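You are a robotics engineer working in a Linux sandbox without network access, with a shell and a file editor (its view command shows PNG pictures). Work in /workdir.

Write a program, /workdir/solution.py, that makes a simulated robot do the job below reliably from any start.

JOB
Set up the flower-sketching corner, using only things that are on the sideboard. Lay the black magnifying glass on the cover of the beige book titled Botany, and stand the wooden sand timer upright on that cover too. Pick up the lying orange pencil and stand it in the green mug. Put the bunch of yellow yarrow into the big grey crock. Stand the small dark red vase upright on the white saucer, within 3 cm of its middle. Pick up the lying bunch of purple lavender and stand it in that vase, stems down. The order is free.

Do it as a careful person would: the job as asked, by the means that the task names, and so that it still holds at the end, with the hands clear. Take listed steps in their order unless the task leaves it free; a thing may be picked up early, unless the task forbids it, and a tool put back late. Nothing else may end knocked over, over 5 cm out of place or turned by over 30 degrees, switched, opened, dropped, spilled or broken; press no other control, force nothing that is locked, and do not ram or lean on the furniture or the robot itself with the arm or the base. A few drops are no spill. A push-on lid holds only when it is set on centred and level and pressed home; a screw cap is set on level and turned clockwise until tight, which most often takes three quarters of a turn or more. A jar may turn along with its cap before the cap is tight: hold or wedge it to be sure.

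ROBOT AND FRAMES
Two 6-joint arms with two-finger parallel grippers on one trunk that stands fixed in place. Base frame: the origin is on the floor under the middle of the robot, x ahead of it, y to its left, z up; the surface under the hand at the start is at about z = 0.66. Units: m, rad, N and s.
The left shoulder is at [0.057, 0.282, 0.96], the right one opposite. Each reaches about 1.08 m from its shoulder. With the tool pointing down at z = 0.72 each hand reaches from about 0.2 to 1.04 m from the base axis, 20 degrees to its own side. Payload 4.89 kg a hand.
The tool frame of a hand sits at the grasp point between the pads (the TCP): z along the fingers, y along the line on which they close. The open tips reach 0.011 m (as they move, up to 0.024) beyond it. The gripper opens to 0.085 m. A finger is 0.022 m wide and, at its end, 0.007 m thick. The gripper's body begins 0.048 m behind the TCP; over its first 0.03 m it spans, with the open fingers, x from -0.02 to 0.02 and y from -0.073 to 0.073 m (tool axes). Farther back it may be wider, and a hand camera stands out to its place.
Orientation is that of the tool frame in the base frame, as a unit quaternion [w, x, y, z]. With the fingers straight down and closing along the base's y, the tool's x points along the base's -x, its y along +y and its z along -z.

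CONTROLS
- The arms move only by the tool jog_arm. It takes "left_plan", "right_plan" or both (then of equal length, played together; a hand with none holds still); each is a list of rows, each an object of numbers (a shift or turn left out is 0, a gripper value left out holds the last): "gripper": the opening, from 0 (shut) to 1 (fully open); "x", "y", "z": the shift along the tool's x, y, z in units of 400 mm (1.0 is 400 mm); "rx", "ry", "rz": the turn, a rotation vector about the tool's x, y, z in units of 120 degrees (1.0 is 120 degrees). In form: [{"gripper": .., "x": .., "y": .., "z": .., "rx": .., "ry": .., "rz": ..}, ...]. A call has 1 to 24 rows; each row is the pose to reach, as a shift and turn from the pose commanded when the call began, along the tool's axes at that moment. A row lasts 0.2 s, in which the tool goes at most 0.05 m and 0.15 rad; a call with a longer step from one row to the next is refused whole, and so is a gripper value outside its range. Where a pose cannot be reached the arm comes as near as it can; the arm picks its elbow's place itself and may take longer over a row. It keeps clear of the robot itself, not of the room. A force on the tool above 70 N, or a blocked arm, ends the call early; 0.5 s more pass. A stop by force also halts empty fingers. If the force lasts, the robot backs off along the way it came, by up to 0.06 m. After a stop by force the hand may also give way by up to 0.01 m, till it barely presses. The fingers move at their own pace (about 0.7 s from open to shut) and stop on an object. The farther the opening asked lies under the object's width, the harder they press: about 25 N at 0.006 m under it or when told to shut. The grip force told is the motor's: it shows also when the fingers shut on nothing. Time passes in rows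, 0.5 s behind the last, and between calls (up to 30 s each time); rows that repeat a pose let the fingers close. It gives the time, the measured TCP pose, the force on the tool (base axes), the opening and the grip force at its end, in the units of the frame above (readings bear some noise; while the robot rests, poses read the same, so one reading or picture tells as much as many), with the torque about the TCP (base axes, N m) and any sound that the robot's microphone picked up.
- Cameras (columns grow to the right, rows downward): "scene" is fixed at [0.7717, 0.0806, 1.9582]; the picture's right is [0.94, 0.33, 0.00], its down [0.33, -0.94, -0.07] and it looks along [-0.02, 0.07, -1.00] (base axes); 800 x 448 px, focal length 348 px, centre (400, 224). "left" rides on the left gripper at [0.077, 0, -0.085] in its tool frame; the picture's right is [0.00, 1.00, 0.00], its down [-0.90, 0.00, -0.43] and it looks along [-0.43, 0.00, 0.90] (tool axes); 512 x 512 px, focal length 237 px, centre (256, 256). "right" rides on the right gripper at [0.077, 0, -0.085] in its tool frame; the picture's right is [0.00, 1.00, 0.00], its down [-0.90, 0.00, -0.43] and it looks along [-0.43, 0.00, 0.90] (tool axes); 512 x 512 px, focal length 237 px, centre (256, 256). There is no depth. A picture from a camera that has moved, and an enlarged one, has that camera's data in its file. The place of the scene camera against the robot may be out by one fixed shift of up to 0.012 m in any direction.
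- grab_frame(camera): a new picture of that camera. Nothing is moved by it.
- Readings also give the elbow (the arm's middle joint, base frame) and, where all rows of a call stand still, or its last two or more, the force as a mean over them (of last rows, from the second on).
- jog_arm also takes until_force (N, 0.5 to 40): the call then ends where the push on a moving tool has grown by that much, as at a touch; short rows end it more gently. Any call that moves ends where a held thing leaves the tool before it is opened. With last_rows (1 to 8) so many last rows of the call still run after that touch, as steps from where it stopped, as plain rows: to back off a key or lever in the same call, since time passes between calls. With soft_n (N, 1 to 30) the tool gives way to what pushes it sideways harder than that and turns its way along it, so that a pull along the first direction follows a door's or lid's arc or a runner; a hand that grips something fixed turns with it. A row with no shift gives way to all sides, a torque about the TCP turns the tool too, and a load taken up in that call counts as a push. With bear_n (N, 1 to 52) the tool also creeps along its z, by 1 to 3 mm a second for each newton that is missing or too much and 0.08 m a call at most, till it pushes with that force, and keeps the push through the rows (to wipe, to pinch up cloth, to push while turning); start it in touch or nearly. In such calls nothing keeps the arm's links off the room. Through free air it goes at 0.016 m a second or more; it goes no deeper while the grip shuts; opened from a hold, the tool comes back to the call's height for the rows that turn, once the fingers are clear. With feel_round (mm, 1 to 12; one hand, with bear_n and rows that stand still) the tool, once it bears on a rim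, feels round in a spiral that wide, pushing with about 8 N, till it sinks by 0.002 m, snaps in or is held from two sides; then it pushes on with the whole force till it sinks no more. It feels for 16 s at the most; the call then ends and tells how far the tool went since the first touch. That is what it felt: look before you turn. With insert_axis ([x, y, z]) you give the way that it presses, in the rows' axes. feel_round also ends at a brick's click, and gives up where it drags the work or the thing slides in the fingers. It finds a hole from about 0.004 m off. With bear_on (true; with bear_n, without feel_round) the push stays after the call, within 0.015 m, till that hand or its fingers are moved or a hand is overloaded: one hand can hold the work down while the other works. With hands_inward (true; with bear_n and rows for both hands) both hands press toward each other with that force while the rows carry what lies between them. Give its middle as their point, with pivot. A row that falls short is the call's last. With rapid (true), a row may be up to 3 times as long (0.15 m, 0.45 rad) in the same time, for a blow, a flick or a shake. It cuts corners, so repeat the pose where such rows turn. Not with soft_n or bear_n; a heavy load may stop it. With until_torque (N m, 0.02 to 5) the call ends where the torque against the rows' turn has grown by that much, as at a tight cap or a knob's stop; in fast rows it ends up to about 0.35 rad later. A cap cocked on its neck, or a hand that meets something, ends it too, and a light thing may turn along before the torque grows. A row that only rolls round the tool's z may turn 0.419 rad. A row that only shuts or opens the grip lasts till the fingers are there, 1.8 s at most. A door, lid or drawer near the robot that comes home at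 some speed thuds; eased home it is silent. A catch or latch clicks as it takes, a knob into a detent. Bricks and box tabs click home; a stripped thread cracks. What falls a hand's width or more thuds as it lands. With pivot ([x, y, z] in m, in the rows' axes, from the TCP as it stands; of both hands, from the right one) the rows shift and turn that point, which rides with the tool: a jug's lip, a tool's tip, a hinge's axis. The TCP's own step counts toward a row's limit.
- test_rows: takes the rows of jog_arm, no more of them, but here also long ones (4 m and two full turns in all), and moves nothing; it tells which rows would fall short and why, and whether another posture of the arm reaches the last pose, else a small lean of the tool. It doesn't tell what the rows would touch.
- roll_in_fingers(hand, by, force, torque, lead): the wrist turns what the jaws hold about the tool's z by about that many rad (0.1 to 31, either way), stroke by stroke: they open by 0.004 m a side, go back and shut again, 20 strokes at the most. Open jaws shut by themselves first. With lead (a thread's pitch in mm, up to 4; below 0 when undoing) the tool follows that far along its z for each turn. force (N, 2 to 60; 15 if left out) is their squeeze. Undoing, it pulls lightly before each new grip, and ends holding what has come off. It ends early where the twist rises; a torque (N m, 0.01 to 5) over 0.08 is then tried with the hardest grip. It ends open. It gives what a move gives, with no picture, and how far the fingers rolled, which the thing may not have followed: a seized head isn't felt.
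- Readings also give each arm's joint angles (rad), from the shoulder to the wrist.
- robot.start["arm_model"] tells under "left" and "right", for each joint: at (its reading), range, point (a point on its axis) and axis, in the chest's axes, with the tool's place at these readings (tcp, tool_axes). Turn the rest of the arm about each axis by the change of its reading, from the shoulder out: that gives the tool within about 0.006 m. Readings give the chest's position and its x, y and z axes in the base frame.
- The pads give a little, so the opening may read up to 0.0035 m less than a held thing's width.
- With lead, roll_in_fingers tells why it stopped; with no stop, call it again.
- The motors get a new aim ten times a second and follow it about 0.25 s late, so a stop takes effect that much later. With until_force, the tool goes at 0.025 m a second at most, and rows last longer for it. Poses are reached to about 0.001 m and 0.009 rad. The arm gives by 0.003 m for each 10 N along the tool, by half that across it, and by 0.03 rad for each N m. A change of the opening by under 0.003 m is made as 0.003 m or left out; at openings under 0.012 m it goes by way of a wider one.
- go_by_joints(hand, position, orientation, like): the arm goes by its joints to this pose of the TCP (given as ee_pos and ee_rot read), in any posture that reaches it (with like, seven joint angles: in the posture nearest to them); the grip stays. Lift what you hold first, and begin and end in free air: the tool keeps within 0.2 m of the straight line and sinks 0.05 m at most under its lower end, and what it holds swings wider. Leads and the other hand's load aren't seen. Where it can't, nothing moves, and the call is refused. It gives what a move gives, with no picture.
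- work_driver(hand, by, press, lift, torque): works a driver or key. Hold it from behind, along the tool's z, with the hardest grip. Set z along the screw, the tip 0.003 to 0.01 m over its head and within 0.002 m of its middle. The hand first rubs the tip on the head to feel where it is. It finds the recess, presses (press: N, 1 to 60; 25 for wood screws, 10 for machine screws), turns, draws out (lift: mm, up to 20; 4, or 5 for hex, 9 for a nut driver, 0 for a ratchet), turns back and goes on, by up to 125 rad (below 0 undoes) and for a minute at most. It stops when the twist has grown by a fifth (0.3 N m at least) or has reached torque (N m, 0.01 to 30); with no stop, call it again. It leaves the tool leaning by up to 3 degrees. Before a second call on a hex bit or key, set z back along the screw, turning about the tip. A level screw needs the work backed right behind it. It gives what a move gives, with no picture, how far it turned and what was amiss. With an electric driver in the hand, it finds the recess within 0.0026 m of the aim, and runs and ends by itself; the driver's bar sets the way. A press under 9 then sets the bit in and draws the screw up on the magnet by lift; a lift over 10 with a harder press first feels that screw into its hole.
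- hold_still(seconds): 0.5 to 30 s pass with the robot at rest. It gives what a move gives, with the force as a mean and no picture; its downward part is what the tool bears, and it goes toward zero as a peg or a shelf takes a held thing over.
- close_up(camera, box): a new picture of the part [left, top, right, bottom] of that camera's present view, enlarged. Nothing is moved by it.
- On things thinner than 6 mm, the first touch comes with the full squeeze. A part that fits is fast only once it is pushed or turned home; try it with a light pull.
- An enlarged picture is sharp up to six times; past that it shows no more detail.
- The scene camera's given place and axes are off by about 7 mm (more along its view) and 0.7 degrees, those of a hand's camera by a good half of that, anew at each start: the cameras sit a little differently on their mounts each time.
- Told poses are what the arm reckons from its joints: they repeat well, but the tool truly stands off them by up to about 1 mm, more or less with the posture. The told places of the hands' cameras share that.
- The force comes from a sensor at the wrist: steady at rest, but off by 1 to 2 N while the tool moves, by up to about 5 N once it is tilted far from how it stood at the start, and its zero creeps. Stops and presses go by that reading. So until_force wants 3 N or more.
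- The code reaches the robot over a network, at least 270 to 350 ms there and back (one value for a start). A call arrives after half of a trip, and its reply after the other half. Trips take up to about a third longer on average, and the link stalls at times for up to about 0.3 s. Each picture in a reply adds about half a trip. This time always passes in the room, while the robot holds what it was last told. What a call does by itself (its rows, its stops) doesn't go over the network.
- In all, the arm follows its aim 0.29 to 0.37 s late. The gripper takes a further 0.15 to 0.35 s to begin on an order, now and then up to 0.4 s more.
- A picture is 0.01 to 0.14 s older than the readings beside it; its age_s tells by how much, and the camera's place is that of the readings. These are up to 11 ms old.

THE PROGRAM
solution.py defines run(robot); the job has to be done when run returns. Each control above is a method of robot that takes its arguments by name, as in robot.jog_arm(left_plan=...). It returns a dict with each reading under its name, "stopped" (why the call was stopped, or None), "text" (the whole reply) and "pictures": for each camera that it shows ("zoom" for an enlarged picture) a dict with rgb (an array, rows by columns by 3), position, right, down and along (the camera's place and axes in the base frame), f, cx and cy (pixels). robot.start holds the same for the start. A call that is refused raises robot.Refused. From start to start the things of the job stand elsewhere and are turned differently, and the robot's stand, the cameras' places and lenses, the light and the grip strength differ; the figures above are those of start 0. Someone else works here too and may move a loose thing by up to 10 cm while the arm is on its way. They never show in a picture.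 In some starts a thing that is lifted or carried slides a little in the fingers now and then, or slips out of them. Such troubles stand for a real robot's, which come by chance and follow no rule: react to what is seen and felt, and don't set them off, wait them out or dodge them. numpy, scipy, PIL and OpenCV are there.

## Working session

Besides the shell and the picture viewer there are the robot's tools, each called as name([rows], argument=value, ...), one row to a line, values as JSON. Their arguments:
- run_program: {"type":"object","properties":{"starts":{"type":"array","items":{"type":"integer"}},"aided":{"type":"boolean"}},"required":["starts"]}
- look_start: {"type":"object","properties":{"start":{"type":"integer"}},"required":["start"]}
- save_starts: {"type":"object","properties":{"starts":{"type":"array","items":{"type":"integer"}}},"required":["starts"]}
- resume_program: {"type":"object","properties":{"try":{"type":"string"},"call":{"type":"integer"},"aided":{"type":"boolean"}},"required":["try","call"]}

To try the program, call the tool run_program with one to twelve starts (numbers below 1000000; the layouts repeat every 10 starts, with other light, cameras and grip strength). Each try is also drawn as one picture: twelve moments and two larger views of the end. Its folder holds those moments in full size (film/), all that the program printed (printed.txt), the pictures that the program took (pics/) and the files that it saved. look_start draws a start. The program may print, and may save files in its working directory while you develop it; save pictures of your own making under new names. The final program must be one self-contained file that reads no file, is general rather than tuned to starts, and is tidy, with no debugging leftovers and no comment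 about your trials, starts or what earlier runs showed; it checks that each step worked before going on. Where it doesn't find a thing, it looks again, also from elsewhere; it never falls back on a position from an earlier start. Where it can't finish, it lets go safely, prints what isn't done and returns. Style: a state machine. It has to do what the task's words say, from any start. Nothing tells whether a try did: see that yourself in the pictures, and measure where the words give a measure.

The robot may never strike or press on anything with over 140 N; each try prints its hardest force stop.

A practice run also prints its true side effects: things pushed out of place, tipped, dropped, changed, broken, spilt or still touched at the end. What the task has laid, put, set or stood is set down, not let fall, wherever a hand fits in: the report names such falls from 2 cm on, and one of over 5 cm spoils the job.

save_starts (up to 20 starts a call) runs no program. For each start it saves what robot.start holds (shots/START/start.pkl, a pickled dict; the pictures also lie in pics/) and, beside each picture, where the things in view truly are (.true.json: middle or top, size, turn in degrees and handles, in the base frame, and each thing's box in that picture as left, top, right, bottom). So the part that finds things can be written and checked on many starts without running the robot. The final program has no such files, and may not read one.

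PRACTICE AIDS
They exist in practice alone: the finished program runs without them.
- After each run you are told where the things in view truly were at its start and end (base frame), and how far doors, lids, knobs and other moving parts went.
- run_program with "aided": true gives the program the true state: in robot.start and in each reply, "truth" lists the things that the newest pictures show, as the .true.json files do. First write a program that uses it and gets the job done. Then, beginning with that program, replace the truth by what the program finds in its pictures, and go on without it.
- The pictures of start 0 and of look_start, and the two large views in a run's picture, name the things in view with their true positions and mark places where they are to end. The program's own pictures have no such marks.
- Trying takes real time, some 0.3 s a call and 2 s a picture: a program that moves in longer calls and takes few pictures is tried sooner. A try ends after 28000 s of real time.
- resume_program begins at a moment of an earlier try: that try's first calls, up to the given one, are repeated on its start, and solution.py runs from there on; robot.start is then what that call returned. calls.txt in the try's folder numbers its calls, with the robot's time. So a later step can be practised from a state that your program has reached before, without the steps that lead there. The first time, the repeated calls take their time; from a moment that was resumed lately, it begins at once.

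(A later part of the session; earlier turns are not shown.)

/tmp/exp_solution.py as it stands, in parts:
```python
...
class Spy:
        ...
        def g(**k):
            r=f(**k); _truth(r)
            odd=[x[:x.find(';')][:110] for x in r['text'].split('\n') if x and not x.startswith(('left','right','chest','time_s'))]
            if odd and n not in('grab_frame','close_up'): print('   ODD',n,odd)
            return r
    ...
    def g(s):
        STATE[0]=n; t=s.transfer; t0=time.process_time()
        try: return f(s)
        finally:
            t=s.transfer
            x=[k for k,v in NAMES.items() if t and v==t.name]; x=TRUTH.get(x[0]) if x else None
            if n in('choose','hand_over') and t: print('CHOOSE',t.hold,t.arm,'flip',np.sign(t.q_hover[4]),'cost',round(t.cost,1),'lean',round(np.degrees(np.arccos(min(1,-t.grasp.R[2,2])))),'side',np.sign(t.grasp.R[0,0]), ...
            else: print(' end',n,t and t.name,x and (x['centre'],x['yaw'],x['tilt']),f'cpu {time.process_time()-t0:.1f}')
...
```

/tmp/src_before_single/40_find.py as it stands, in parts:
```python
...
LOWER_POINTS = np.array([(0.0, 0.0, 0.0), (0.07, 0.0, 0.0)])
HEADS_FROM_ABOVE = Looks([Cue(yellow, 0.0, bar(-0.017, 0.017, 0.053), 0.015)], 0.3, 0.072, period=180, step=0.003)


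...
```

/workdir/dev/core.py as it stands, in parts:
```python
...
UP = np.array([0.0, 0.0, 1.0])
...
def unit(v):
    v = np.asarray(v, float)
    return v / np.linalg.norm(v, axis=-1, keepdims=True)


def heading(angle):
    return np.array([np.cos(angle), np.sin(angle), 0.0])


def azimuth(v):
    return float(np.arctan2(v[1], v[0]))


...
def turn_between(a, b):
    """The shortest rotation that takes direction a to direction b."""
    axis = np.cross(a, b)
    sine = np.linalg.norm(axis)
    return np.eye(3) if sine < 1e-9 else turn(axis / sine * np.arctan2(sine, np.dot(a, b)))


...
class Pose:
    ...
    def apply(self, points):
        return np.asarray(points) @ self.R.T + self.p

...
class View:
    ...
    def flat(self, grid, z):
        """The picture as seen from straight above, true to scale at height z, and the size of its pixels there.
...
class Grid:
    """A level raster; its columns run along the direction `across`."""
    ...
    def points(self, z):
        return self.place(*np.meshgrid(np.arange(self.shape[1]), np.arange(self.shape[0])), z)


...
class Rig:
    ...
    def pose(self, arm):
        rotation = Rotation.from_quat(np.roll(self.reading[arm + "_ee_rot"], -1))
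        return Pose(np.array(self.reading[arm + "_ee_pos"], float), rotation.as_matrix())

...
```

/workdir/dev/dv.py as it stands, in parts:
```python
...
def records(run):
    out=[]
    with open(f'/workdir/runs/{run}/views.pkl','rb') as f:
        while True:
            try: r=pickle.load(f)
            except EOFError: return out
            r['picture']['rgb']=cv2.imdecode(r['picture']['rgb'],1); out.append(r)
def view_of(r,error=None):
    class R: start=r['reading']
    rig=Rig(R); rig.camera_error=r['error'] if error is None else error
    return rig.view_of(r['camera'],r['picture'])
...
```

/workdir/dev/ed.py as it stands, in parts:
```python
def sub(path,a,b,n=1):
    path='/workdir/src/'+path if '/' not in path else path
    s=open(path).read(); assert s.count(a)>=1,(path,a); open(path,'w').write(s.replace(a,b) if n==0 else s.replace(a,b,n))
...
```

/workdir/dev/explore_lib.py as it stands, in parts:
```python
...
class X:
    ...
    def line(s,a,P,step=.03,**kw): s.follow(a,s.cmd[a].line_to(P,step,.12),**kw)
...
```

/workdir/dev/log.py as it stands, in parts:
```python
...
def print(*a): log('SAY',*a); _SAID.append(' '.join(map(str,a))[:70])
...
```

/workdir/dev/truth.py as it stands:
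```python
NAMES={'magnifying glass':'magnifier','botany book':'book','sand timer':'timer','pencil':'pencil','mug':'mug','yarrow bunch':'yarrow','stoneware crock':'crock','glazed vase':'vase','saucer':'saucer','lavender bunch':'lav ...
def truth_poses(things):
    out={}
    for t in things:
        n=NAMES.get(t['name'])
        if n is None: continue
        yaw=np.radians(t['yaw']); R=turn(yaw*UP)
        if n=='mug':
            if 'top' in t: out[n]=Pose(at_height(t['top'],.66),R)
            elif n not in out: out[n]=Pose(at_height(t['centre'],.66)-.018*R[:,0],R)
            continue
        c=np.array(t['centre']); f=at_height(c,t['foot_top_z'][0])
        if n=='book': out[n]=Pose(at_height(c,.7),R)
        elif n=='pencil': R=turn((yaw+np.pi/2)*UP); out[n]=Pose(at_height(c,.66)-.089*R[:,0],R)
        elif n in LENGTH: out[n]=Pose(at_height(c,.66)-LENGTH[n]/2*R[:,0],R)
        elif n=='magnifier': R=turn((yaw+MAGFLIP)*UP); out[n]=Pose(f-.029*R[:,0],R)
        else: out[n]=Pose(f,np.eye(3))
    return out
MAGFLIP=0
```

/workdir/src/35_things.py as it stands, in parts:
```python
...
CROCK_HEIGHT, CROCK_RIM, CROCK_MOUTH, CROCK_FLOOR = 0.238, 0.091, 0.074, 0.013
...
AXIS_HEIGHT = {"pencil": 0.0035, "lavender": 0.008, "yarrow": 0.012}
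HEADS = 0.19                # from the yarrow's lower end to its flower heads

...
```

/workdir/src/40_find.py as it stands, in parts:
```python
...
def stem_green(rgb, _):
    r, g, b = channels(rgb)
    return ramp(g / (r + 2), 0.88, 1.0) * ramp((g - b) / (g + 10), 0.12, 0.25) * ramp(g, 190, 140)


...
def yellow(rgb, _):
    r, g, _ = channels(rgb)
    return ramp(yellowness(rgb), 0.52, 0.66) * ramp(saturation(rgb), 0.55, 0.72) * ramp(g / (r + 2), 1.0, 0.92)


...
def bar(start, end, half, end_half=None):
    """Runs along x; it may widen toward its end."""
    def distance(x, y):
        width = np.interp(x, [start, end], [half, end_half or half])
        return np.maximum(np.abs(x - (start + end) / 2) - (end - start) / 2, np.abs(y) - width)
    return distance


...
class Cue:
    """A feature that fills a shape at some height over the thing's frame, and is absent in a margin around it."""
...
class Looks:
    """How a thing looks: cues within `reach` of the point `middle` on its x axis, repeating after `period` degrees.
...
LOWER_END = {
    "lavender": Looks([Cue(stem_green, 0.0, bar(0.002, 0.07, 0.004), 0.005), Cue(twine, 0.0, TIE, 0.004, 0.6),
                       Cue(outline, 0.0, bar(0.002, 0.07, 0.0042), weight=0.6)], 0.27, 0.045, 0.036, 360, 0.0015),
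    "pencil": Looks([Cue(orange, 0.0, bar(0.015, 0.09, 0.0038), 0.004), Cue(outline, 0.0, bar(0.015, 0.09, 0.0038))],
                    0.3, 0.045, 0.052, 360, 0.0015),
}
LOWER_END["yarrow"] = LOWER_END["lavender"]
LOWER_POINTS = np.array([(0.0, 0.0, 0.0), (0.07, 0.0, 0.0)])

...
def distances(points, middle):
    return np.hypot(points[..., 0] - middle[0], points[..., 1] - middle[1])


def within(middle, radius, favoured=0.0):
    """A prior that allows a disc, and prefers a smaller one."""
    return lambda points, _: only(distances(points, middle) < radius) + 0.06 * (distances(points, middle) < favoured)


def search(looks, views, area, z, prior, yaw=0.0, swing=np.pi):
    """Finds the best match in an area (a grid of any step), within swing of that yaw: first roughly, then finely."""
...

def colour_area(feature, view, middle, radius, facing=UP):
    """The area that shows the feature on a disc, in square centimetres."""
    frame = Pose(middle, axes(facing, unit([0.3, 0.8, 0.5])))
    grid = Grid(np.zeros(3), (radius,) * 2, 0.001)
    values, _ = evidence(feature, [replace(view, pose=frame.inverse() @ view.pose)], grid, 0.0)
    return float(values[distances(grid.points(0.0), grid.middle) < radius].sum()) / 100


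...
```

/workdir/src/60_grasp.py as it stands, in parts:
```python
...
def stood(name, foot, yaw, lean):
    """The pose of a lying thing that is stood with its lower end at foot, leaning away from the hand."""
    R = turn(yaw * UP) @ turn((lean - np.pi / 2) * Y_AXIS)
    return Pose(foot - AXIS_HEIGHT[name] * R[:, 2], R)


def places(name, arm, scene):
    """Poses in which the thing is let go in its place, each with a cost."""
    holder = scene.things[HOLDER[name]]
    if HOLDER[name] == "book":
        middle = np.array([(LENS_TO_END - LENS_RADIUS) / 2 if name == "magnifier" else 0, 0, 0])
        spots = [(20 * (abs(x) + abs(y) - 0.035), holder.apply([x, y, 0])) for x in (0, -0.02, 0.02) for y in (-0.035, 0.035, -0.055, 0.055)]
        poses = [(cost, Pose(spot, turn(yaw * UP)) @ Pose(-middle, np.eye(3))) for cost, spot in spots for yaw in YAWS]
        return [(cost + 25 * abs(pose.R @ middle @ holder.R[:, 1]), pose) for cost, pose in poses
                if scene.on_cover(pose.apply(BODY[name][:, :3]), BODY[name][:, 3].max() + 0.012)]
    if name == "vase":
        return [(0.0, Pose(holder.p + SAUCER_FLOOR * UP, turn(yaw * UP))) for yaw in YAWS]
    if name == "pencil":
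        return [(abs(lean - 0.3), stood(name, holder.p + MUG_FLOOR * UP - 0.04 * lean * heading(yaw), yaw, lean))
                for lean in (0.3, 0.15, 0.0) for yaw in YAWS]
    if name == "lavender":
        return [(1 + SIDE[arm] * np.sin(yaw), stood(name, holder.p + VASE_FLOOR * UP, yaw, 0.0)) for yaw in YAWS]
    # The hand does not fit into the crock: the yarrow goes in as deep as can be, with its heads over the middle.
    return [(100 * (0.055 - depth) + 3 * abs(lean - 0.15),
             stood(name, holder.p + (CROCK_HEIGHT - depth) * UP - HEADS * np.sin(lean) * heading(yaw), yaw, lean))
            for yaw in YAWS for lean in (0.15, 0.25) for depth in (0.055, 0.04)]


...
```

```bash
cd /workdir; cat src/30_view.py | sed -n 1,125p; cat dev/dv.py; cat dev/mkres.py
```

```text
# ---------------------------------------------------------------- pictures

CAMERA_MOUNT = Pose(np.array([0.077, 0.0, -0.085]), axes([-0.4305, 0.0, 0.9026], np.array([0.0, 1.0, 0.0])))


@dataclass
class View:
    """A picture, the pose of its camera (x right, y down, z ahead) and how far each pixel's view is free."""
    camera: str
    rgb: np.ndarray
    pose: Pose
    f: float
    centre: np.ndarray
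    free: np.ndarray = None

    @classmethod
    def of(cls, camera, picture):
        R = axes(picture["along"], np.asarray(picture["right"], float))
        return cls(camera, np.asarray(picture["rgb"], np.uint8), Pose(np.asarray(picture["position"], float), R),
                   float(picture["f"]), np.array([picture["cx"], picture["cy"]]) - 0.5)

    @property
    def size(self):
        return np.array(self.rgb.shape[1::-1])

    def pixels(self, points):
        local = (np.asarray(points) - self.pose.p) @ self.pose.R
        return self.centre + self.f * local[..., :2] / np.maximum(local[..., 2:], 1e-4)

    def rays(self, pixels):
        flat = (np.asarray(pixels, float) - self.centre) / self.f
        return np.concatenate([flat, np.ones_like(flat[..., :1])], axis=-1) @ self.pose.R.T

    def on_plane(self, pixels, z):
        rays = self.rays(pixels)
        return self.pose.p + rays * (z - self.pose.p[2]) / np.minimum(rays[..., 2:], -1e-6)

    def grain(self, point):
        """The size of a pixel at that point."""
        return float((point - self.pose.p) @ self.pose.R[:, 2]) / self.f

    def corrected(self, error):
        return replace(self, pose=self.pose @ Pose(error[:3], turn(error[3:])))

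    def hide(self, centres, radii):
        """Notes that these balls block the view."""
        rays = unit(self.rays(np.dstack(np.meshgrid(*(np.arange(1.5, n, 4) for n in self.size))))).astype(np.float32)
        offset = (centres - self.pose.p).astype(np.float32)
        limit = np.sum(offset ** 2, axis=1) - radii.astype(np.float32) ** 2
        along = rays @ offset[limit > 0].T
        free = np.where(along > np.sqrt(limit[limit > 0]), along, 100).min(axis=2, initial=100)
        free = cv2.resize(free, tuple(map(int, self.size)), interpolation=cv2.INTER_NEAREST)
        self.free = free if self.free is None else np.minimum(self.free, free)

    def flat(self, grid, z):
        """The picture as seen from straight above, true to scale at height z, and the size of its pixels there.

        The size is infinite where the view is blocked.
        """
        corner = grid.place(0, 0, z)
        local = self.pose.R.T @ np.column_stack([grid.place(1, 0, z) - corner, grid.place(0, 1, z) - corner, corner - self.pose.p])
        warp = np.vstack([self.f * local[:2] + np.outer(self.centre, local[2]), local[2]])
        image, coarser = self.rgb, grid.step / max(self.grain(at_height(grid.middle, z)), 3e-4)
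        if coarser > 1.4:
            image = cv2.GaussianBlur(image, (0, 0), 0.4 * min(coarser, 6))
        size, flags = grid.shape[::-1], cv2.WARP_INVERSE_MAP
        rgb = cv2.warpPerspective(image, warp, size, flags=flags | cv2.INTER_LINEAR, borderMode=cv2.BORDER_REPLICATE)
        free = cv2.warpPerspective(self.free, warp, size, flags=flags | cv2.INTER_NEAREST)
        columns, rows = np.arange(size[0], dtype=np.float32), np.arange(size[1], dtype=np.float32)[:, None]
        x, y, depth = (a * columns + (b * rows + c) for a, b, c in local.astype(np.float32))
        seen = (depth > 0) & (free ** 2 > x ** 2 + y ** 2 + depth ** 2)
        return rgb.astype(np.float32), np.where(seen, depth / np.float32(self.f), np.float32(np.inf))


@dataclass
class Grid:
    """A level raster; its columns run along the direction `across`."""
    middle: np.ndarray
    half: tuple
    step: float
    across: np.ndarray = field(default_factory=lambda: heading(0.0))

    @property
    def shape(self):
        return tuple(2 * int(h / self.step) + 1 for h in self.half[::-1])

    def place(self, column, row, z):
        column, row = (np.asarray(k, float)[..., None] - n // 2 for k, n in zip((column, row), self.shape[::-1]))
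        return at_height(self.middle, z) + self.step * (column * self.across + row * np.cross(UP, self.across))

    def points(self, z):
        return self.place(*np.meshgrid(np.arange(self.shape[1]), np.arange(self.shape[0])), z)


def blur(image, sigma):
    return cv2.GaussianBlur(image.astype(np.float32), (0, 0), sigma)


def channels(rgb):
    return rgb[..., 0], rgb[..., 1], rgb[..., 2]


def ramp(values, low, high):
    """Rises from 0 at low to 1 at high."""
    return np.clip((values - low) / (high - low), 0, 1).astype(np.float32)


def saturation(rgb):
    r, g, b = channels(rgb)
    most = np.maximum(np.maximum(r, g), b)
    return (most - np.minimum(np.minimum(r, g), b)) / (most + 4)


def yellowness(rgb):
    """0 for red, 1 for yellow, more for green; shade and white glare leave it unchanged."""
    r, g, b = channels(rgb)
    return np.clip((g - b) / np.maximum(r - b, 12), -1, 2)


def is_wood(rgb):
    r, g, _ = channels(rgb)
    return (saturation(rgb) > 0.52) & (r > 1.3 * g) & (r > 45) & (yellowness(rgb) > 0.1)


# ---------------------------------------------------------------- the sideboard and the cameras' mounts
import sys; sys.path.insert(0,'/workdir/dev')
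from core import *
import pickle,time,json,glob
exec(open('/workdir/dev/truth.py').read())
np.set_printoptions(precision=4,suppress=True,linewidth=170)
def records(run):
    out=[]
    with open(f'/workdir/runs/{run}/views.pkl','rb') as f:
        while True:
            try: r=pickle.load(f)
            except EOFError: return out
            r['picture']['rgb']=cv2.imdecode(r['picture']['rgb'],1); out.append(r)
def view_of(r,error=None):
    class R: start=r['reading']
    rig=Rig(R); rig.camera_error=r['error'] if error is None else error
    return rig.view_of(r['camera'],r['picture'])
def montage(ims,cols,size=None,path='/workdir/dev/o.png'):
    size=size or ims[0].shape[1::-1]; ims=[np.clip(i,0,255).astype('u1') for i in ims]; ims=[np.dstack([i]*3) if i.ndim==2 else i for i in ims]
    out=[]
    for i in ims:
        k=min(size[0]/i.shape[1],size[1]/i.shape[0]); i=cv2.resize(i,None,fx=k,fy=k,interpolation=cv2.INTER_AREA if k<1 else cv2.INTER_CUBIC)[:size[1],:size[0]]
        o=np.zeros((size[1],size[0],3),'u1'); o[:i.shape[0],:i.shape[1]]=i; out.append(o)
    out+=[out[0]*0]*(-len(out)%cols)
    cv2.imwrite(path,np.vstack([np.hstack(out[k:k+cols]) for k in range(0,len(out),cols)])[...,::-1])
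# mkres.py RUN VIEWINDEX "placed names" [extra.py]: solution.py that takes up the job with the scene known at that view
import sys,subprocess
exec(open('/workdir/dev/dv.py').read())
run,i,placed=sys.argv[1],int(sys.argv[2]),sys.argv[3].split()
R=records(run); r=R[i]; b,cl=pickle.load(open(f'/workdir/runs/{run}/scene.pkl','rb'))
L=lambda x: np.asarray(x,float).tolist()
eye=L(R[0]['picture']['position'])
txt=f'''
def _survey(s):
    b=Board(np.array({L(b['origin'])}),np.array({L(b['inward'])}),{float(b['depth'])},tuple({L(b['ends'])}),{float(b['z'])})
    s.scene=Scene(b,{{k:Pose(np.array(p),np.array(R)) for k,(p,R) in { {k:(L(p),L(R)) for k,(p,R) in r['things'].items()} }.items()}},[tuple(t) for t in {L(cl)}],set({placed}))
    s.rig.camera_error={{k:np.array(v) for k,v in { {k:L(v) for k,v in r['error'].items()} }.items()}}
    spots=[b.point(u,v) for u in np.arange(b.ends[0]-.15,b.ends[1],.12) for v in (-.1,-.25,-.38)]
    cl=[(*p[:2],-1,.1,b.z+.25) for p in spots if min(gap(p,shoulder(a)) for a in ARMS)>.36]
    for a in ARMS: s.parking[a]=parking_posture(Space(b,cl,a,np.array([-.9,-.5,1.6,1.1,1.57,0]),FULL_OPENING),a,np.array({eye}))
    return experiment(s) if 'experiment' in globals() else State.CHOOSE
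Job.survey=_survey
'''
open('/tmp/res.py','w').write(txt)
subprocess.run(['bash','/workdir/dev/mk.sh','dev/truth.py','dev/log.py','/tmp/res.py']+sys.argv[4:])
```

View /workdir/dev/o.png

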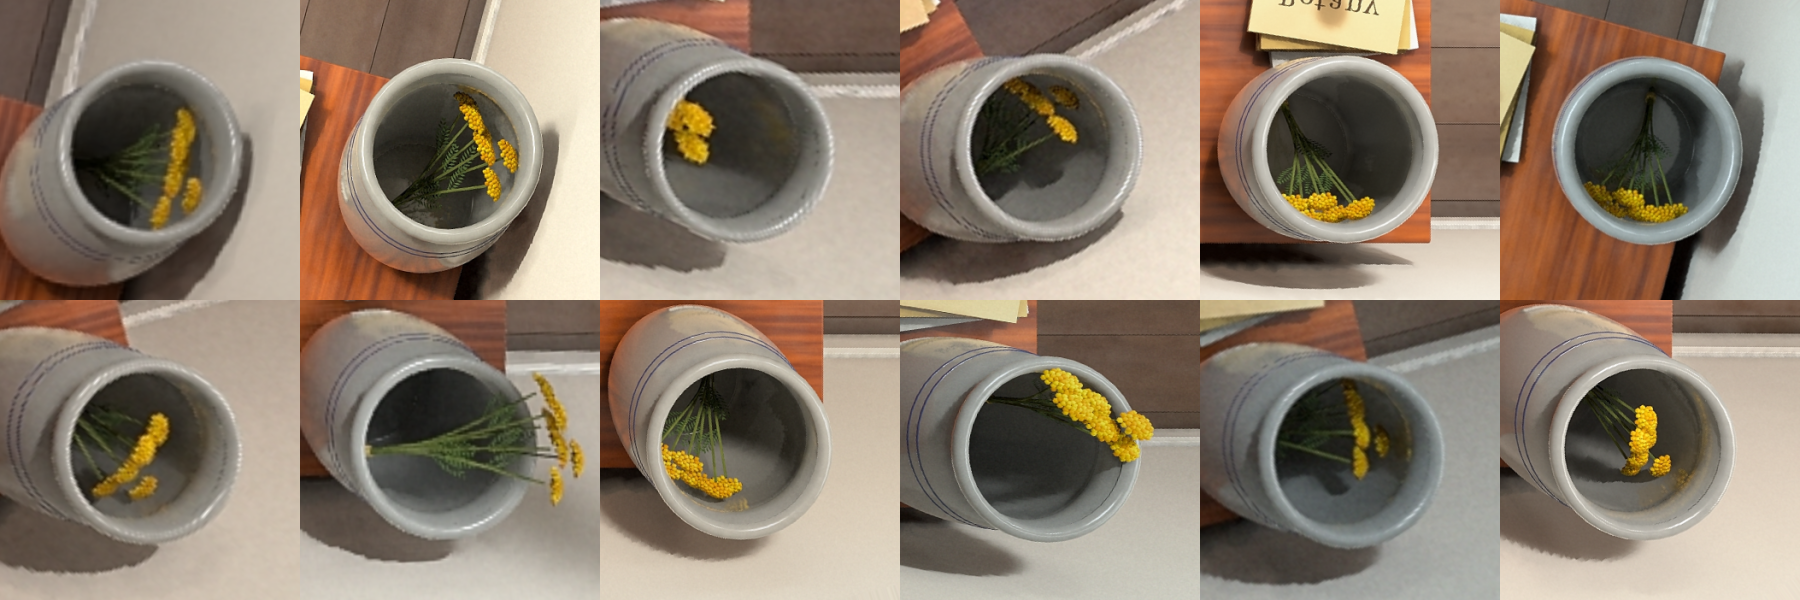

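```bash
cd /workdir; cat /tmp/t11.py; python3 /tmp/t11.py; cat /tmp/t6.py; sed -n 1,195p src/20_plan.py
```

```text
exec(open('/tmp/t3.py').read().split("if __name__")[0])
sc,park,R=scene_at('028_start20',13); C=sc.things['crock']; P=Planner(Scene(sc.board,{'crock':C}),park)
yaw=azimuth(sc.board.inward)
for op in (0.085,0.065):
  for off in (0,0.015):
    line=f'open {op} off {off}: '
    for tl in (30,40,50):
        g=lying_grasp('yarrow',.069,np.radians(tl),0,-1); line+=f' T{tl}:'
        for lean in (.15,.25,.35,.45):
            best=0
            for d in np.arange(.02,.14,.005):
                pose=stood('yarrow',C.p+(CROCK_HEIGHT-d)*UP+(off-HEADS*np.sin(lean))*heading(yaw),yaw,lean)@g
                r=min(sp.hand_room(pose.p[None],pose.R[None],True)[0][0] for sp in(P.space('left',op),P.space('left',.013,load=load_of('yarrow',g))))
                if r<.004: break
                best=d
            line+=f' {best*1000:.0f}'
    print(line)
for tl in (30,40,50):
    g=lying_grasp('yarrow',.069,np.radians(tl),0,-1); h=hand_balls(.013); l=load_of('yarrow',g)
    print(tl,g.p,Space._apart(h[:7,:3],h[:7,3],l[:,:3],l[:,3]))
open 0.085 off 0:  T30: 60 55 45 0 T40: 65 55 50 0 T50: 70 60 50 0
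open 0.085 off 0.015:  T30: 65 65 55 0 T40: 70 70 60 0 T50: 80 75 70 0
open 0.065 off 0:  T30: 60 60 50 0 T40: 70 65 50 0 T50: 75 70 50 0
open 0.065 off 0.015:  T30: 65 65 60 0 T40: 75 70 65 0 T50: 85 80 70 0
30 [0.066  0.     0.0268] 0.03556906488956739
40 [0.0681 0.     0.026 ] 0.02730126189446885
50 [0.0691 0.     0.0245] 0.01666244029325618
exec(open('/tmp/t3.py').read().split("if __name__")[0])
for s in (20,31,32,23,34,35,26,37,28,39):
    sc,park,R=scene_at(f'028_start{s}',13); T=sc.things; t0=time.time(); line=f'{s}'
    def show(ts): return ' '.join(f"{t.arm[0]}{t.cost:.1f}/{np.degrees(np.arcsin(-t.grasp.R[0,2])):.0f}/{np.degrees(np.arcsin(t.grasp.R[1,2])):.0f}"+(f"/d{(0.898-(t.set_down.pose@t.grasp.inverse()).apply([0,0,.012])[2])*1000:.0f}l{np.arccos((t.set_down.pose@t.grasp.inverse()).R[2,0]):.2f}" if t.name=='yarrow' else '') for t in ts[:2])
    for name in HOLDER:
        ts=Planner(sc,park).transfers(name,park)
        if name in('yarrow','lavender') or not ts: line+=f' |{name[:3]} '+show(ts)
        if ts: T[name]=ts[0].set_down.pose@ts[0].grasp.inverse(); sc.placed.add(name)
    print(line,round(time.time()-t0,1))
# ---------------------------------------------------------------- free space

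@dataclass
class Board:
    """The sideboard's top: a point on its back edge, the way to the wall, and its extent."""
    origin: np.ndarray
    inward: np.ndarray
    depth: float
    ends: tuple
    z: float

    @property
    def along(self):
        return np.cross(UP, self.inward)

    def local(self, points):
        offset = np.asarray(points)[..., :2] - self.origin[:2]
        return offset @ self.along[:2], offset @ self.inward[:2]

    def point(self, u, v, height=0.0):
        return at_height(self.origin + u * self.along + v * self.inward, self.z + height)

    def inset(self, points):
        """How far points lie inside the top's edges."""
        u, v = self.local(points)
        return np.min([u - self.ends[0], self.ends[1] - u, v + self.depth, -v], axis=0)


WALL_GAP = 0.024            # between the sideboard's back edge and the wall


class Space:
    """Tells how much room one arm, with what it holds, has in given postures.

    Obstacles are upright tubes (x, y, inner radius, outer radius, top); solid ones have a negative inner radius.
    """

    def __init__(self, board, tubes, arm, other_q, opening, load=None):
        self.board, self.arm = board, arm
        self.tubes = np.reshape(tubes, (-1, 5))
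        fingers, hand = finger_balls(opening), hand_balls(opening)
        load = np.zeros((0, 4)) if load is None else load
        self.tool = np.vstack([hand, fingers, load])
        self.body = len(hand)
        self.other, self.other_radii = arm_balls(other(arm), other_q, 0.07)
        self.other_radii[:LINK_BALLS] += 0.015

    def clearance(self, centres, radii):
        """Each ball's distance from the wall and the things on the sideboard."""
        room = WALL_GAP - self.board.local(centres)[1] - radii
        if len(self.tubes):
            x, y, inner, outer, top = self.tubes.T
            low = centres[..., 2] - radii < top.max() + 0.06
            near = centres[low]
            out = np.hypot(near[:, :1] - x, near[:, 1:2] - y)
            aside, above = np.maximum(out - outer, inner - out), near[:, 2:] - top
            distance = np.hypot(np.maximum(aside, 0), np.maximum(above, 0)) + np.minimum(np.maximum(aside, above), 0)
            room[low] = np.minimum(room[low], distance.min(axis=1) - np.broadcast_to(radii, low.shape)[low])
        return room

    @staticmethod
    def _apart(a, a_radii, b, b_radii):
        square = (a ** 2).sum(-1)[..., None] + (b ** 2).sum(-1)[..., None, :] - 2 * a @ np.swapaxes(b, -1, -2)
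        return (np.sqrt(np.maximum(square, 0)) - a_radii[:, None] - b_radii).min(axis=(-1, -2))

    def hand_room(self, p, R, touching=False):
        """Room of the hand alone. When touching, the pads and the load may meet the top."""
        centres, radii = np.einsum("nij,mj->nmi", R, self.tool[:, :3]) + p[:, None], self.tool[:, 3]
        height = centres[..., 2] - radii - self.board.z
        height = height[:, :self.body] + 0.006 if touching else height
        room = np.minimum(self.clearance(centres, radii), beam_distance(centres) - radii - 0.01)
        return np.minimum(room.min(axis=1), height.min(axis=1)), centres

    def room(self, q, touching=False):
        """The least distance from anything, for each row of joint angles."""
        q = np.atleast_2d(q)
        valid = ~np.isnan(q).any(axis=1)
        result = np.full(len(q), -1.0)
        if not valid.any():
            return result
        chain = arm_chain(self.arm, q[valid])
        room, tool = self.hand_room(chain["p"], chain["R"], touching)
        links, radii = link_balls(self.arm, chain)
        moving, sizes = links[:, BASE_BALLS:], radii[BASE_BALLS:]
        outer = np.concatenate([links[:, MID_BALLS + 4:], tool], axis=1)
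        outer_radii = np.concatenate([radii[MID_BALLS + 4:], self.tool[:, 3]])
        result[valid] = np.min([
            room, self.clearance(moving, sizes).min(axis=1) - 0.008,
            (moving[..., 2] - sizes).min(axis=1) - self.board.z - 0.01,
            (beam_distance(moving) - sizes).min(axis=1) - 0.01,
            self._apart(outer, outer_radii, links[:, :INNER_BALLS], radii[:INNER_BALLS]) - 0.005,
            self._apart(tool, self.tool[:, 3], links[:, INNER_BALLS:MID_BALLS], radii[INNER_BALLS:MID_BALLS]),
            self._apart(moving, sizes, self.other, self.other_radii) - 0.012,
            self._apart(tool, self.tool[:, 3], self.other, self.other_radii) - 0.008], axis=0)
        return result

    def track(self, poses, flip, touching=False):
        """Joint angles along the poses and the least room on the way; no room where a joint would jump."""
        q = joints_for(self.arm, poses, flip)
        if np.isnan(q).any() or (len(q) > 1 and np.abs(np.diff(q, axis=0)).max() > 0.35):
            return q, -1.0
        return q, float(self.room(q, touching).min())

    def route(self, start, goal, rng, upright=None, inset=-np.inf, margin=0.02):
        """Corners of a free way in joint space, or None.

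        Upright is a tool direction that has to keep pointing up; the tool stays by inset inside the top's edges.
        """
        ends = np.array([start, goal])
        end_room = self.room(ends) - 0.002
        end_points = arm_chain(self.arm, ends)["p"]
        inset = min(inset, self.board.inset(end_points).min() - 0.015)

        def free(a, b):
            q = joint_line(a, b, 0.025)
            chain = arm_chain(self.arm, q)
            away = np.linalg.norm(chain["p"][:, None] - end_points, axis=2)
            needed = np.minimum(margin, (end_room + 0.2 * np.maximum(away - 0.02, 0)).min(axis=1))
            if upright is not None and (chain["R"] @ upright)[:, 2].min() < 0.96:
                return False
            if a[4] * b[4] < 0 and not flip_allowed(chain["p"]):
                return False
            if not self._over_board(chain["p"]).all() or self.board.inset(chain["p"]).min() < inset:
                return False
            return all((self.room(q[k::4]) >= needed[k::4]).all() for k in range(min(4, len(q))))

        if free(start, goal):
            return [start, goal]
        trees = [[(start, None)], [(goal, None)]]
        for attempt in range(260):
            via = self._sample(ends, attempt, rng, upright)
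            if via is None or self.room(via)[0] < margin:
                continue
            joined = [self._connect(tree, via, free) for tree in trees]
            if all(joined):
                return shortened(branch(trees[0])[::-1] + branch(trees[1])[1:], free)
        return None

    def _over_board(self, points):
        """Keeps the hand away from the parts of the room that were not looked at."""
        u, v = self.board.local(points)
        near = (u > self.board.ends[0] - 0.05) & (u < self.board.ends[1] - 0.1) & (v > -self.board.depth - 0.15)
        return (near | (points[:, 2] > 1.05) | (np.hypot(points[:, 0], points[:, 1]) < 0.62)) & (points[:, 0] > 0.1)

    def _sample(self, ends, attempt, rng, upright):
        """A posture to try as a corner: first straight above the ends, then ever farther afield."""
        if attempt < 6:
            q = ends[attempt % 2]
            pose = tool_poses(self.arm, q)[0]
            pose = pose.shifted((0.07 * UP - 0.03 * self.board.inward) * (1 + attempt // 2))
        elif upright is not None or attempt % 3 == 0:
            q = ends[rng.integers(2)]
            a, b = arm_chain(self.arm, ends)["p"]
            place = a + rng.random() * (b - a) + rng.normal(0, 0.07, 3) + rng.uniform(0, 0.2) * UP
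            pose = Pose(place, turn(UP * rng.normal(0, 0.8)) @ tool_poses(self.arm, q)[0].R)
        else:
            q = ends[0] + rng.random(6) * (ends[1] - ends[0]) + rng.normal(0, 0.2 + attempt / 500, 6)
            q = np.clip(q - [0, rng.uniform(0, 0.4), 0, 0, 0, 0], JOINT_LOW, JOINT_HIGH)
            same_posture = ends[0, 4] * ends[1, 4] > 0
            return None if abs(q[4]) < 0.4 or (same_posture and q[4] * ends[0, 4] < 0) else q
        q = joints_for(self.arm, [pose], np.sign(q[4]))[0]
        return None if np.isnan(q).any() else q

    @staticmethod
    def _connect(tree, via, free):
        for node in sorted(tree, key=lambda node: np.abs(node[0] - via).sum())[:3]:
            if free(node[0], via):
                tree.append((via, node))
                return True
        return False


def flip_allowed(points):
    """A change of the wrist's posture has to keep the tool near the straight line and not let it sink."""
    straight = np.linspace(points[0], points[-1], len(points))
    return (np.linalg.norm(points - straight, axis=1).max() < 0.18
            and points[:, 2].min() > min(points[0, 2], points[-1, 2]) - 0.04)


def branch(tree):
    corners, node = [], tree[-1]
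    while node:
        corners.append(node[0])
        node = node[1]
    return corners


def shortened(corners, free):
    kept, index = [corners[0]], 0
    while index < len(corners) - 1:
        index = next(k for k in range(len(corners) - 1, index, -1) if k == index + 1 or free(corners[index], corners[k]))
        kept.append(corners[index])
    return kept
```

```bash
cd /workdir; python3 - <<'E'
exec(open('dev/ed.py').read())
sub('60_grasp.py','''    # The hand does not fit into the crock: the yarrow goes in as deep as can be, with its heads over the middle.
    return [(100 * (0.055 - depth) + 3 * abs(lean - 0.15),
             stood(name, holder.p + (CROCK_HEIGHT - depth) * UP - HEADS * np.sin(lean) * heading(yaw), yaw, lean))
            for yaw in YAWS for lean in (0.15, 0.25) for depth in (0.055, 0.04)]
''','''    # The hand does not fit into the crock. The yarrow goes in as deep as can be, with its heads short of the middle,
    # since it slides off the finger tips as they open.
    return [(100 * (0.06 - depth) + 10 * (lean - 0.1),
             stood(name, holder.p + (CROCK_HEIGHT - depth) * UP - (HEADS[0] * np.sin(lean) + 0.02) * heading(yaw), yaw, lean))
            for yaw in YAWS for lean in (0.1, 0.2) for depth in (0.06, 0.045)]
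''')
sub('35_things.py','''HEADS = 0.19                # from the yarrow's lower end to its flower heads''','''HEADS = np.array([0.193, 0.0, 0.019])       # the middle of the yarrow's flower heads''')
sub('40_find.py','''LOWER_END["yarrow"] = LOWER_END["lavender"]
''','''HEADS_FROM_ABOVE = Looks([Cue(yellow, 0.0, bar(-0.017, 0.017, 0.053), 0.015)], 0.3, 0.072, period=180, step=0.003)
''')
sub('40_find.py','''def colour_area(''','''def pose_by_heads(view, expected, tool):
    """The pose of the held yarrow, which may have turned between the pads, by a view of its heads from above; or None."""
    heads = expected.apply(HEADS)
    found = search(HEADS_FROM_ABOVE, [view], Grid(heads, (0.08, 0.08), 1), heads[2], within(heads, 0.08),
                   azimuth(expected.R[:, 2]), 0.0)
    if found.fit < HEADS_FROM_ABOVE.least or found.visible < 0.5:
        return None
    R = turn_between(unit(heads - tool.p), unit(found.pose.p - tool.p))
    return Pose(tool.p + R @ (expected.p - tool.p), R @ expected.R)


def colour_area(''')
E
bash dev/mk.sh; cat > /tmp/v5.py <<'E'
exec(open('/workdir/dev/dv.py').read())
for d in sorted(glob.glob('/workdir/runs/075_*'))+sorted(glob.glob('/workdir/runs/056_*'))+sorted(glob.glob('/workdir/runs/028_*')):
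    run=d.split('/')[-1]; R=records(run); line=run
    idx=[k for k,r in enumerate(R) if r['state']=='set_down' and r['name']=='yarrow']
    if not idx: continue
    i=idx[-1]; C=Pose(*R[i]['things']['crock'])
    for r in R[i+1:]:
        if r['camera']=='scene' and r['picture']['f']>500:
            v=view_of(r); g=Grid(C.p,(.15,.15),.001); z=C.p[2]+CROCK_HEIGHT; rgb,gr=v.flat(g,z)
            if np.isfinite(gr).mean()>.6:
                rr=distances(g.points(z),C.p); ok=np.isfinite(gr); Y=yellow(rgb,0)*ok; G=stem_green(rgb,0)*ok; ring=(rr>.079)&(rr<.089)
                line+=f" | in {Y[rr<.074].sum()/100:.1f} ringY {Y[ring].sum()/100:.2f} ringG {G[ring].sum()/100:.2f} out {Y[(rr>.089)&(rr<.13)].sum()/100:.2f}"
    print(line[:190])
E
python3 /tmp/v5.py
```

```text
075_start50 | in 22.5 ringY 0.00 ringG 0.00 out 0.00 | in 22.0 ringY 0.00 ringG 0.00 out 0.00 | in 21.2 ringY 0.00 ringG 0.00 out 0.00 | in 21.2 ringY 0.00 ringG 0.00 out 0.00 | in 21.4 ring
075_start52 | in 17.6 ringY 0.00 ringG 0.14 out 0.00 | in 17.4 ringY 0.00 ringG 0.10 out 0.00
075_start54 | in 16.9 ringY 0.00 ringG 0.01 out 0.00 | in 15.4 ringY 0.11 ringG 0.00 out 0.00 | in 16.8 ringY 0.00 ringG 0.01 out 0.00 | in 16.9 ringY 0.00 ringG 0.01 out 0.00 | in 15.5 ring
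075_start60 | in 13.2 ringY 0.00 ringG 0.00 out 0.00 | in 12.4 ringY 0.00 ringG 0.00 out 0.00 | in 14.3 ringY 0.00 ringG 0.00 out 0.00 | in 14.3 ringY 0.00 ringG 0.00 out 0.00 | in 14.7 ring
075_start61 | in 14.9 ringY 0.00 ringG 0.00 out 0.63 | in 15.7 ringY 0.00 ringG 0.00 out 0.69
075_start62 | in 17.6 ringY 0.00 ringG 0.00 out 0.00 | in 18.0 ringY 0.00 ringG 0.00 out 0.00 | in 17.9 ringY 0.00 ringG 0.00 out 0.00 | in 17.8 ringY 0.00 ringG 0.00 out 0.00
075_start63 | in 15.6 ringY 0.00 ringG 0.00 out 0.00 | in 13.7 ringY 0.00 ringG 0.00 out 0.00 | in 20.8 ringY 0.00 ringG 0.00 out 0.00 | in 20.8 ringY 0.00 ringG 0.00 out 0.00 | in 20.8 ring
075_start65 | in 0.0 ringY 0.00 ringG 0.99 out 11.46 | in 0.0 ringY 0.00 ringG 1.60 out 14.32 | in 0.0 ringY 0.00 ringG 0.46 out 7.84 | in 0.0 ringY 0.00 ringG 1.38 out 10.42 | in 0.0 ringY 
075_start66 | in 13.5 ringY 0.50 ringG 0.02 out 0.00 | in 13.7 ringY 0.50 ringG 0.97 out 0.00
075_start67 | in 27.9 ringY 3.47 ringG 0.03 out 2.18
075_start68 | in 15.9 ringY 0.00 ringG 0.00 out 0.00 | in 14.9 ringY 0.00 ringG 0.00 out 0.00 | in 15.9 ringY 0.00 ringG 0.00 out 0.00 | in 15.3 ringY 0.00 ringG 0.00 out 0.00 | in 15.9 ring
075_start69 | in 16.1 ringY 0.00 ringG 0.00 out 0.00 | in 16.5 ringY 0.00 ringG 0.00 out 0.00
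056_start51 | in 0.2 ringY 0.00 ringG 0.00 out 0.34 | in 18.8 ringY 0.00 ringG 0.00 out 0.47 | in 19.0 ringY 0.00 ringG 0.00 out 0.41
056_start52 | in 13.1 ringY 0.00 ringG 0.05 out 0.00 | in 12.9 ringY 0.00 ringG 0.08 out 0.00
056_start54 | in 12.4 ringY 0.00 ringG 0.00 out 0.00 | in 11.3 ringY 0.00 ringG 0.00 out 0.00 | in 12.4 ringY 0.00 ringG 0.00 out 0.00 | in 11.3 ringY 0.00 ringG 0.00 out 0.00 | in 12.3 ring
056_start55 | in 30.7 ringY 0.00 ringG 0.00 out 0.04 | in 29.4 ringY 0.00 ringG 0.00 out 0.08 | in 29.5 ringY 0.00 ringG 0.00 out 0.10 | in 29.8 ringY 0.00 ringG 0.00 out 0.07
056_start56 | in 8.9 ringY 0.00 ringG 0.00 out 0.92
056_start57 | in 2.9 ringY 0.00 ringG 0.00 out 0.62 | in 3.0 ringY 0.00 ringG 0.00 out 0.60
056_start58 | in 20.2 ringY 0.00 ringG 0.00 out 0.00 | in 20.0 ringY 0.00 ringG 0.00 out 0.00 | in 20.3 ringY 0.00 ringG 0.00 out 0.00
056_start59 | in 13.6 ringY 0.00 ringG 0.00 out 0.00 | in 12.7 ringY 0.00 ringG 0.00 out 0.00 | in 13.7 ringY 0.00 ringG 0.00 out 0.00 | in 13.6 ringY 0.00 ringG 0.00 out 0.00 | in 13.5 ring
028_start20 | in 20.0 ringY 0.00 ringG 0.00 out 0.00 | in 20.0 ringY 0.00 ringG 0.00 out 0.00 | in 20.1 ringY 0.00 ringG 0.00 out 0.00 | in 20.0 ringY 0.00 ringG 0.00 out 0.00 | in 17.7 ring
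028_start23 | in 19.0 ringY 0.00 ringG 0.00 out 0.05 | in 18.8 ringY 0.00 ringG 0.00 out 0.04 | in 19.2 ringY 0.00 ringG 0.00 out 0.05
028_start26 | in 0.0 ringY 0.00 ringG 0.00 out 0.00
028_start28 | in 0.0 ringY 0.00 ringG 0.00 out 0.00 | in 0.1 ringY 0.00 ringG 0.00 out 0.00 | in 18.7 ringY 0.00 ringG 0.00 out 0.00 | in 18.4 ringY 0.00 ringG 0.00 out 0.00 | in 18.6 ringY 
028_start31 | in 12.5 ringY 0.00 ringG 0.00 out 0.00
028_start32 | in 16.5 ringY 0.00 ringG 0.00 out 0.00 | in 16.8 ringY 0.00 ringG 0.00 out 0.00 | in 16.4 ringY 0.00 ringG 0.00 out 0.00 | in 16.7 ringY 0.00 ringG 0.00 out 0.00 | in 15.3 ring
028_start34 | in 5.0 ringY 0.00 ringG 0.00 out 0.00
028_start35 | in 17.8 ringY 0.00 ringG 0.00 out 0.19 | in 17.7 ringY 0.00 ringG 0.00 out 0.19 | in 17.9 ringY 0.00 ringG 0.00 out 0.17
028_start37 | in 0.7 ringY 0.00 ringG 0.00 out 0.00 | in 0.9 ringY 0.00 ringG 0.00 out 0.00 | in 0.7 ringY 0.00 ringG 0.00 out 0.00 | in 0.7 ringY 0.00 ringG 0.00 out 0.00 | in 0.7 ringY 0.0
028_start39 | in 11.6 ringY 0.00 ringG 0.00 out 0.09 | in 10.9 ringY 0.00 ringG 0.00 out 0.26
```

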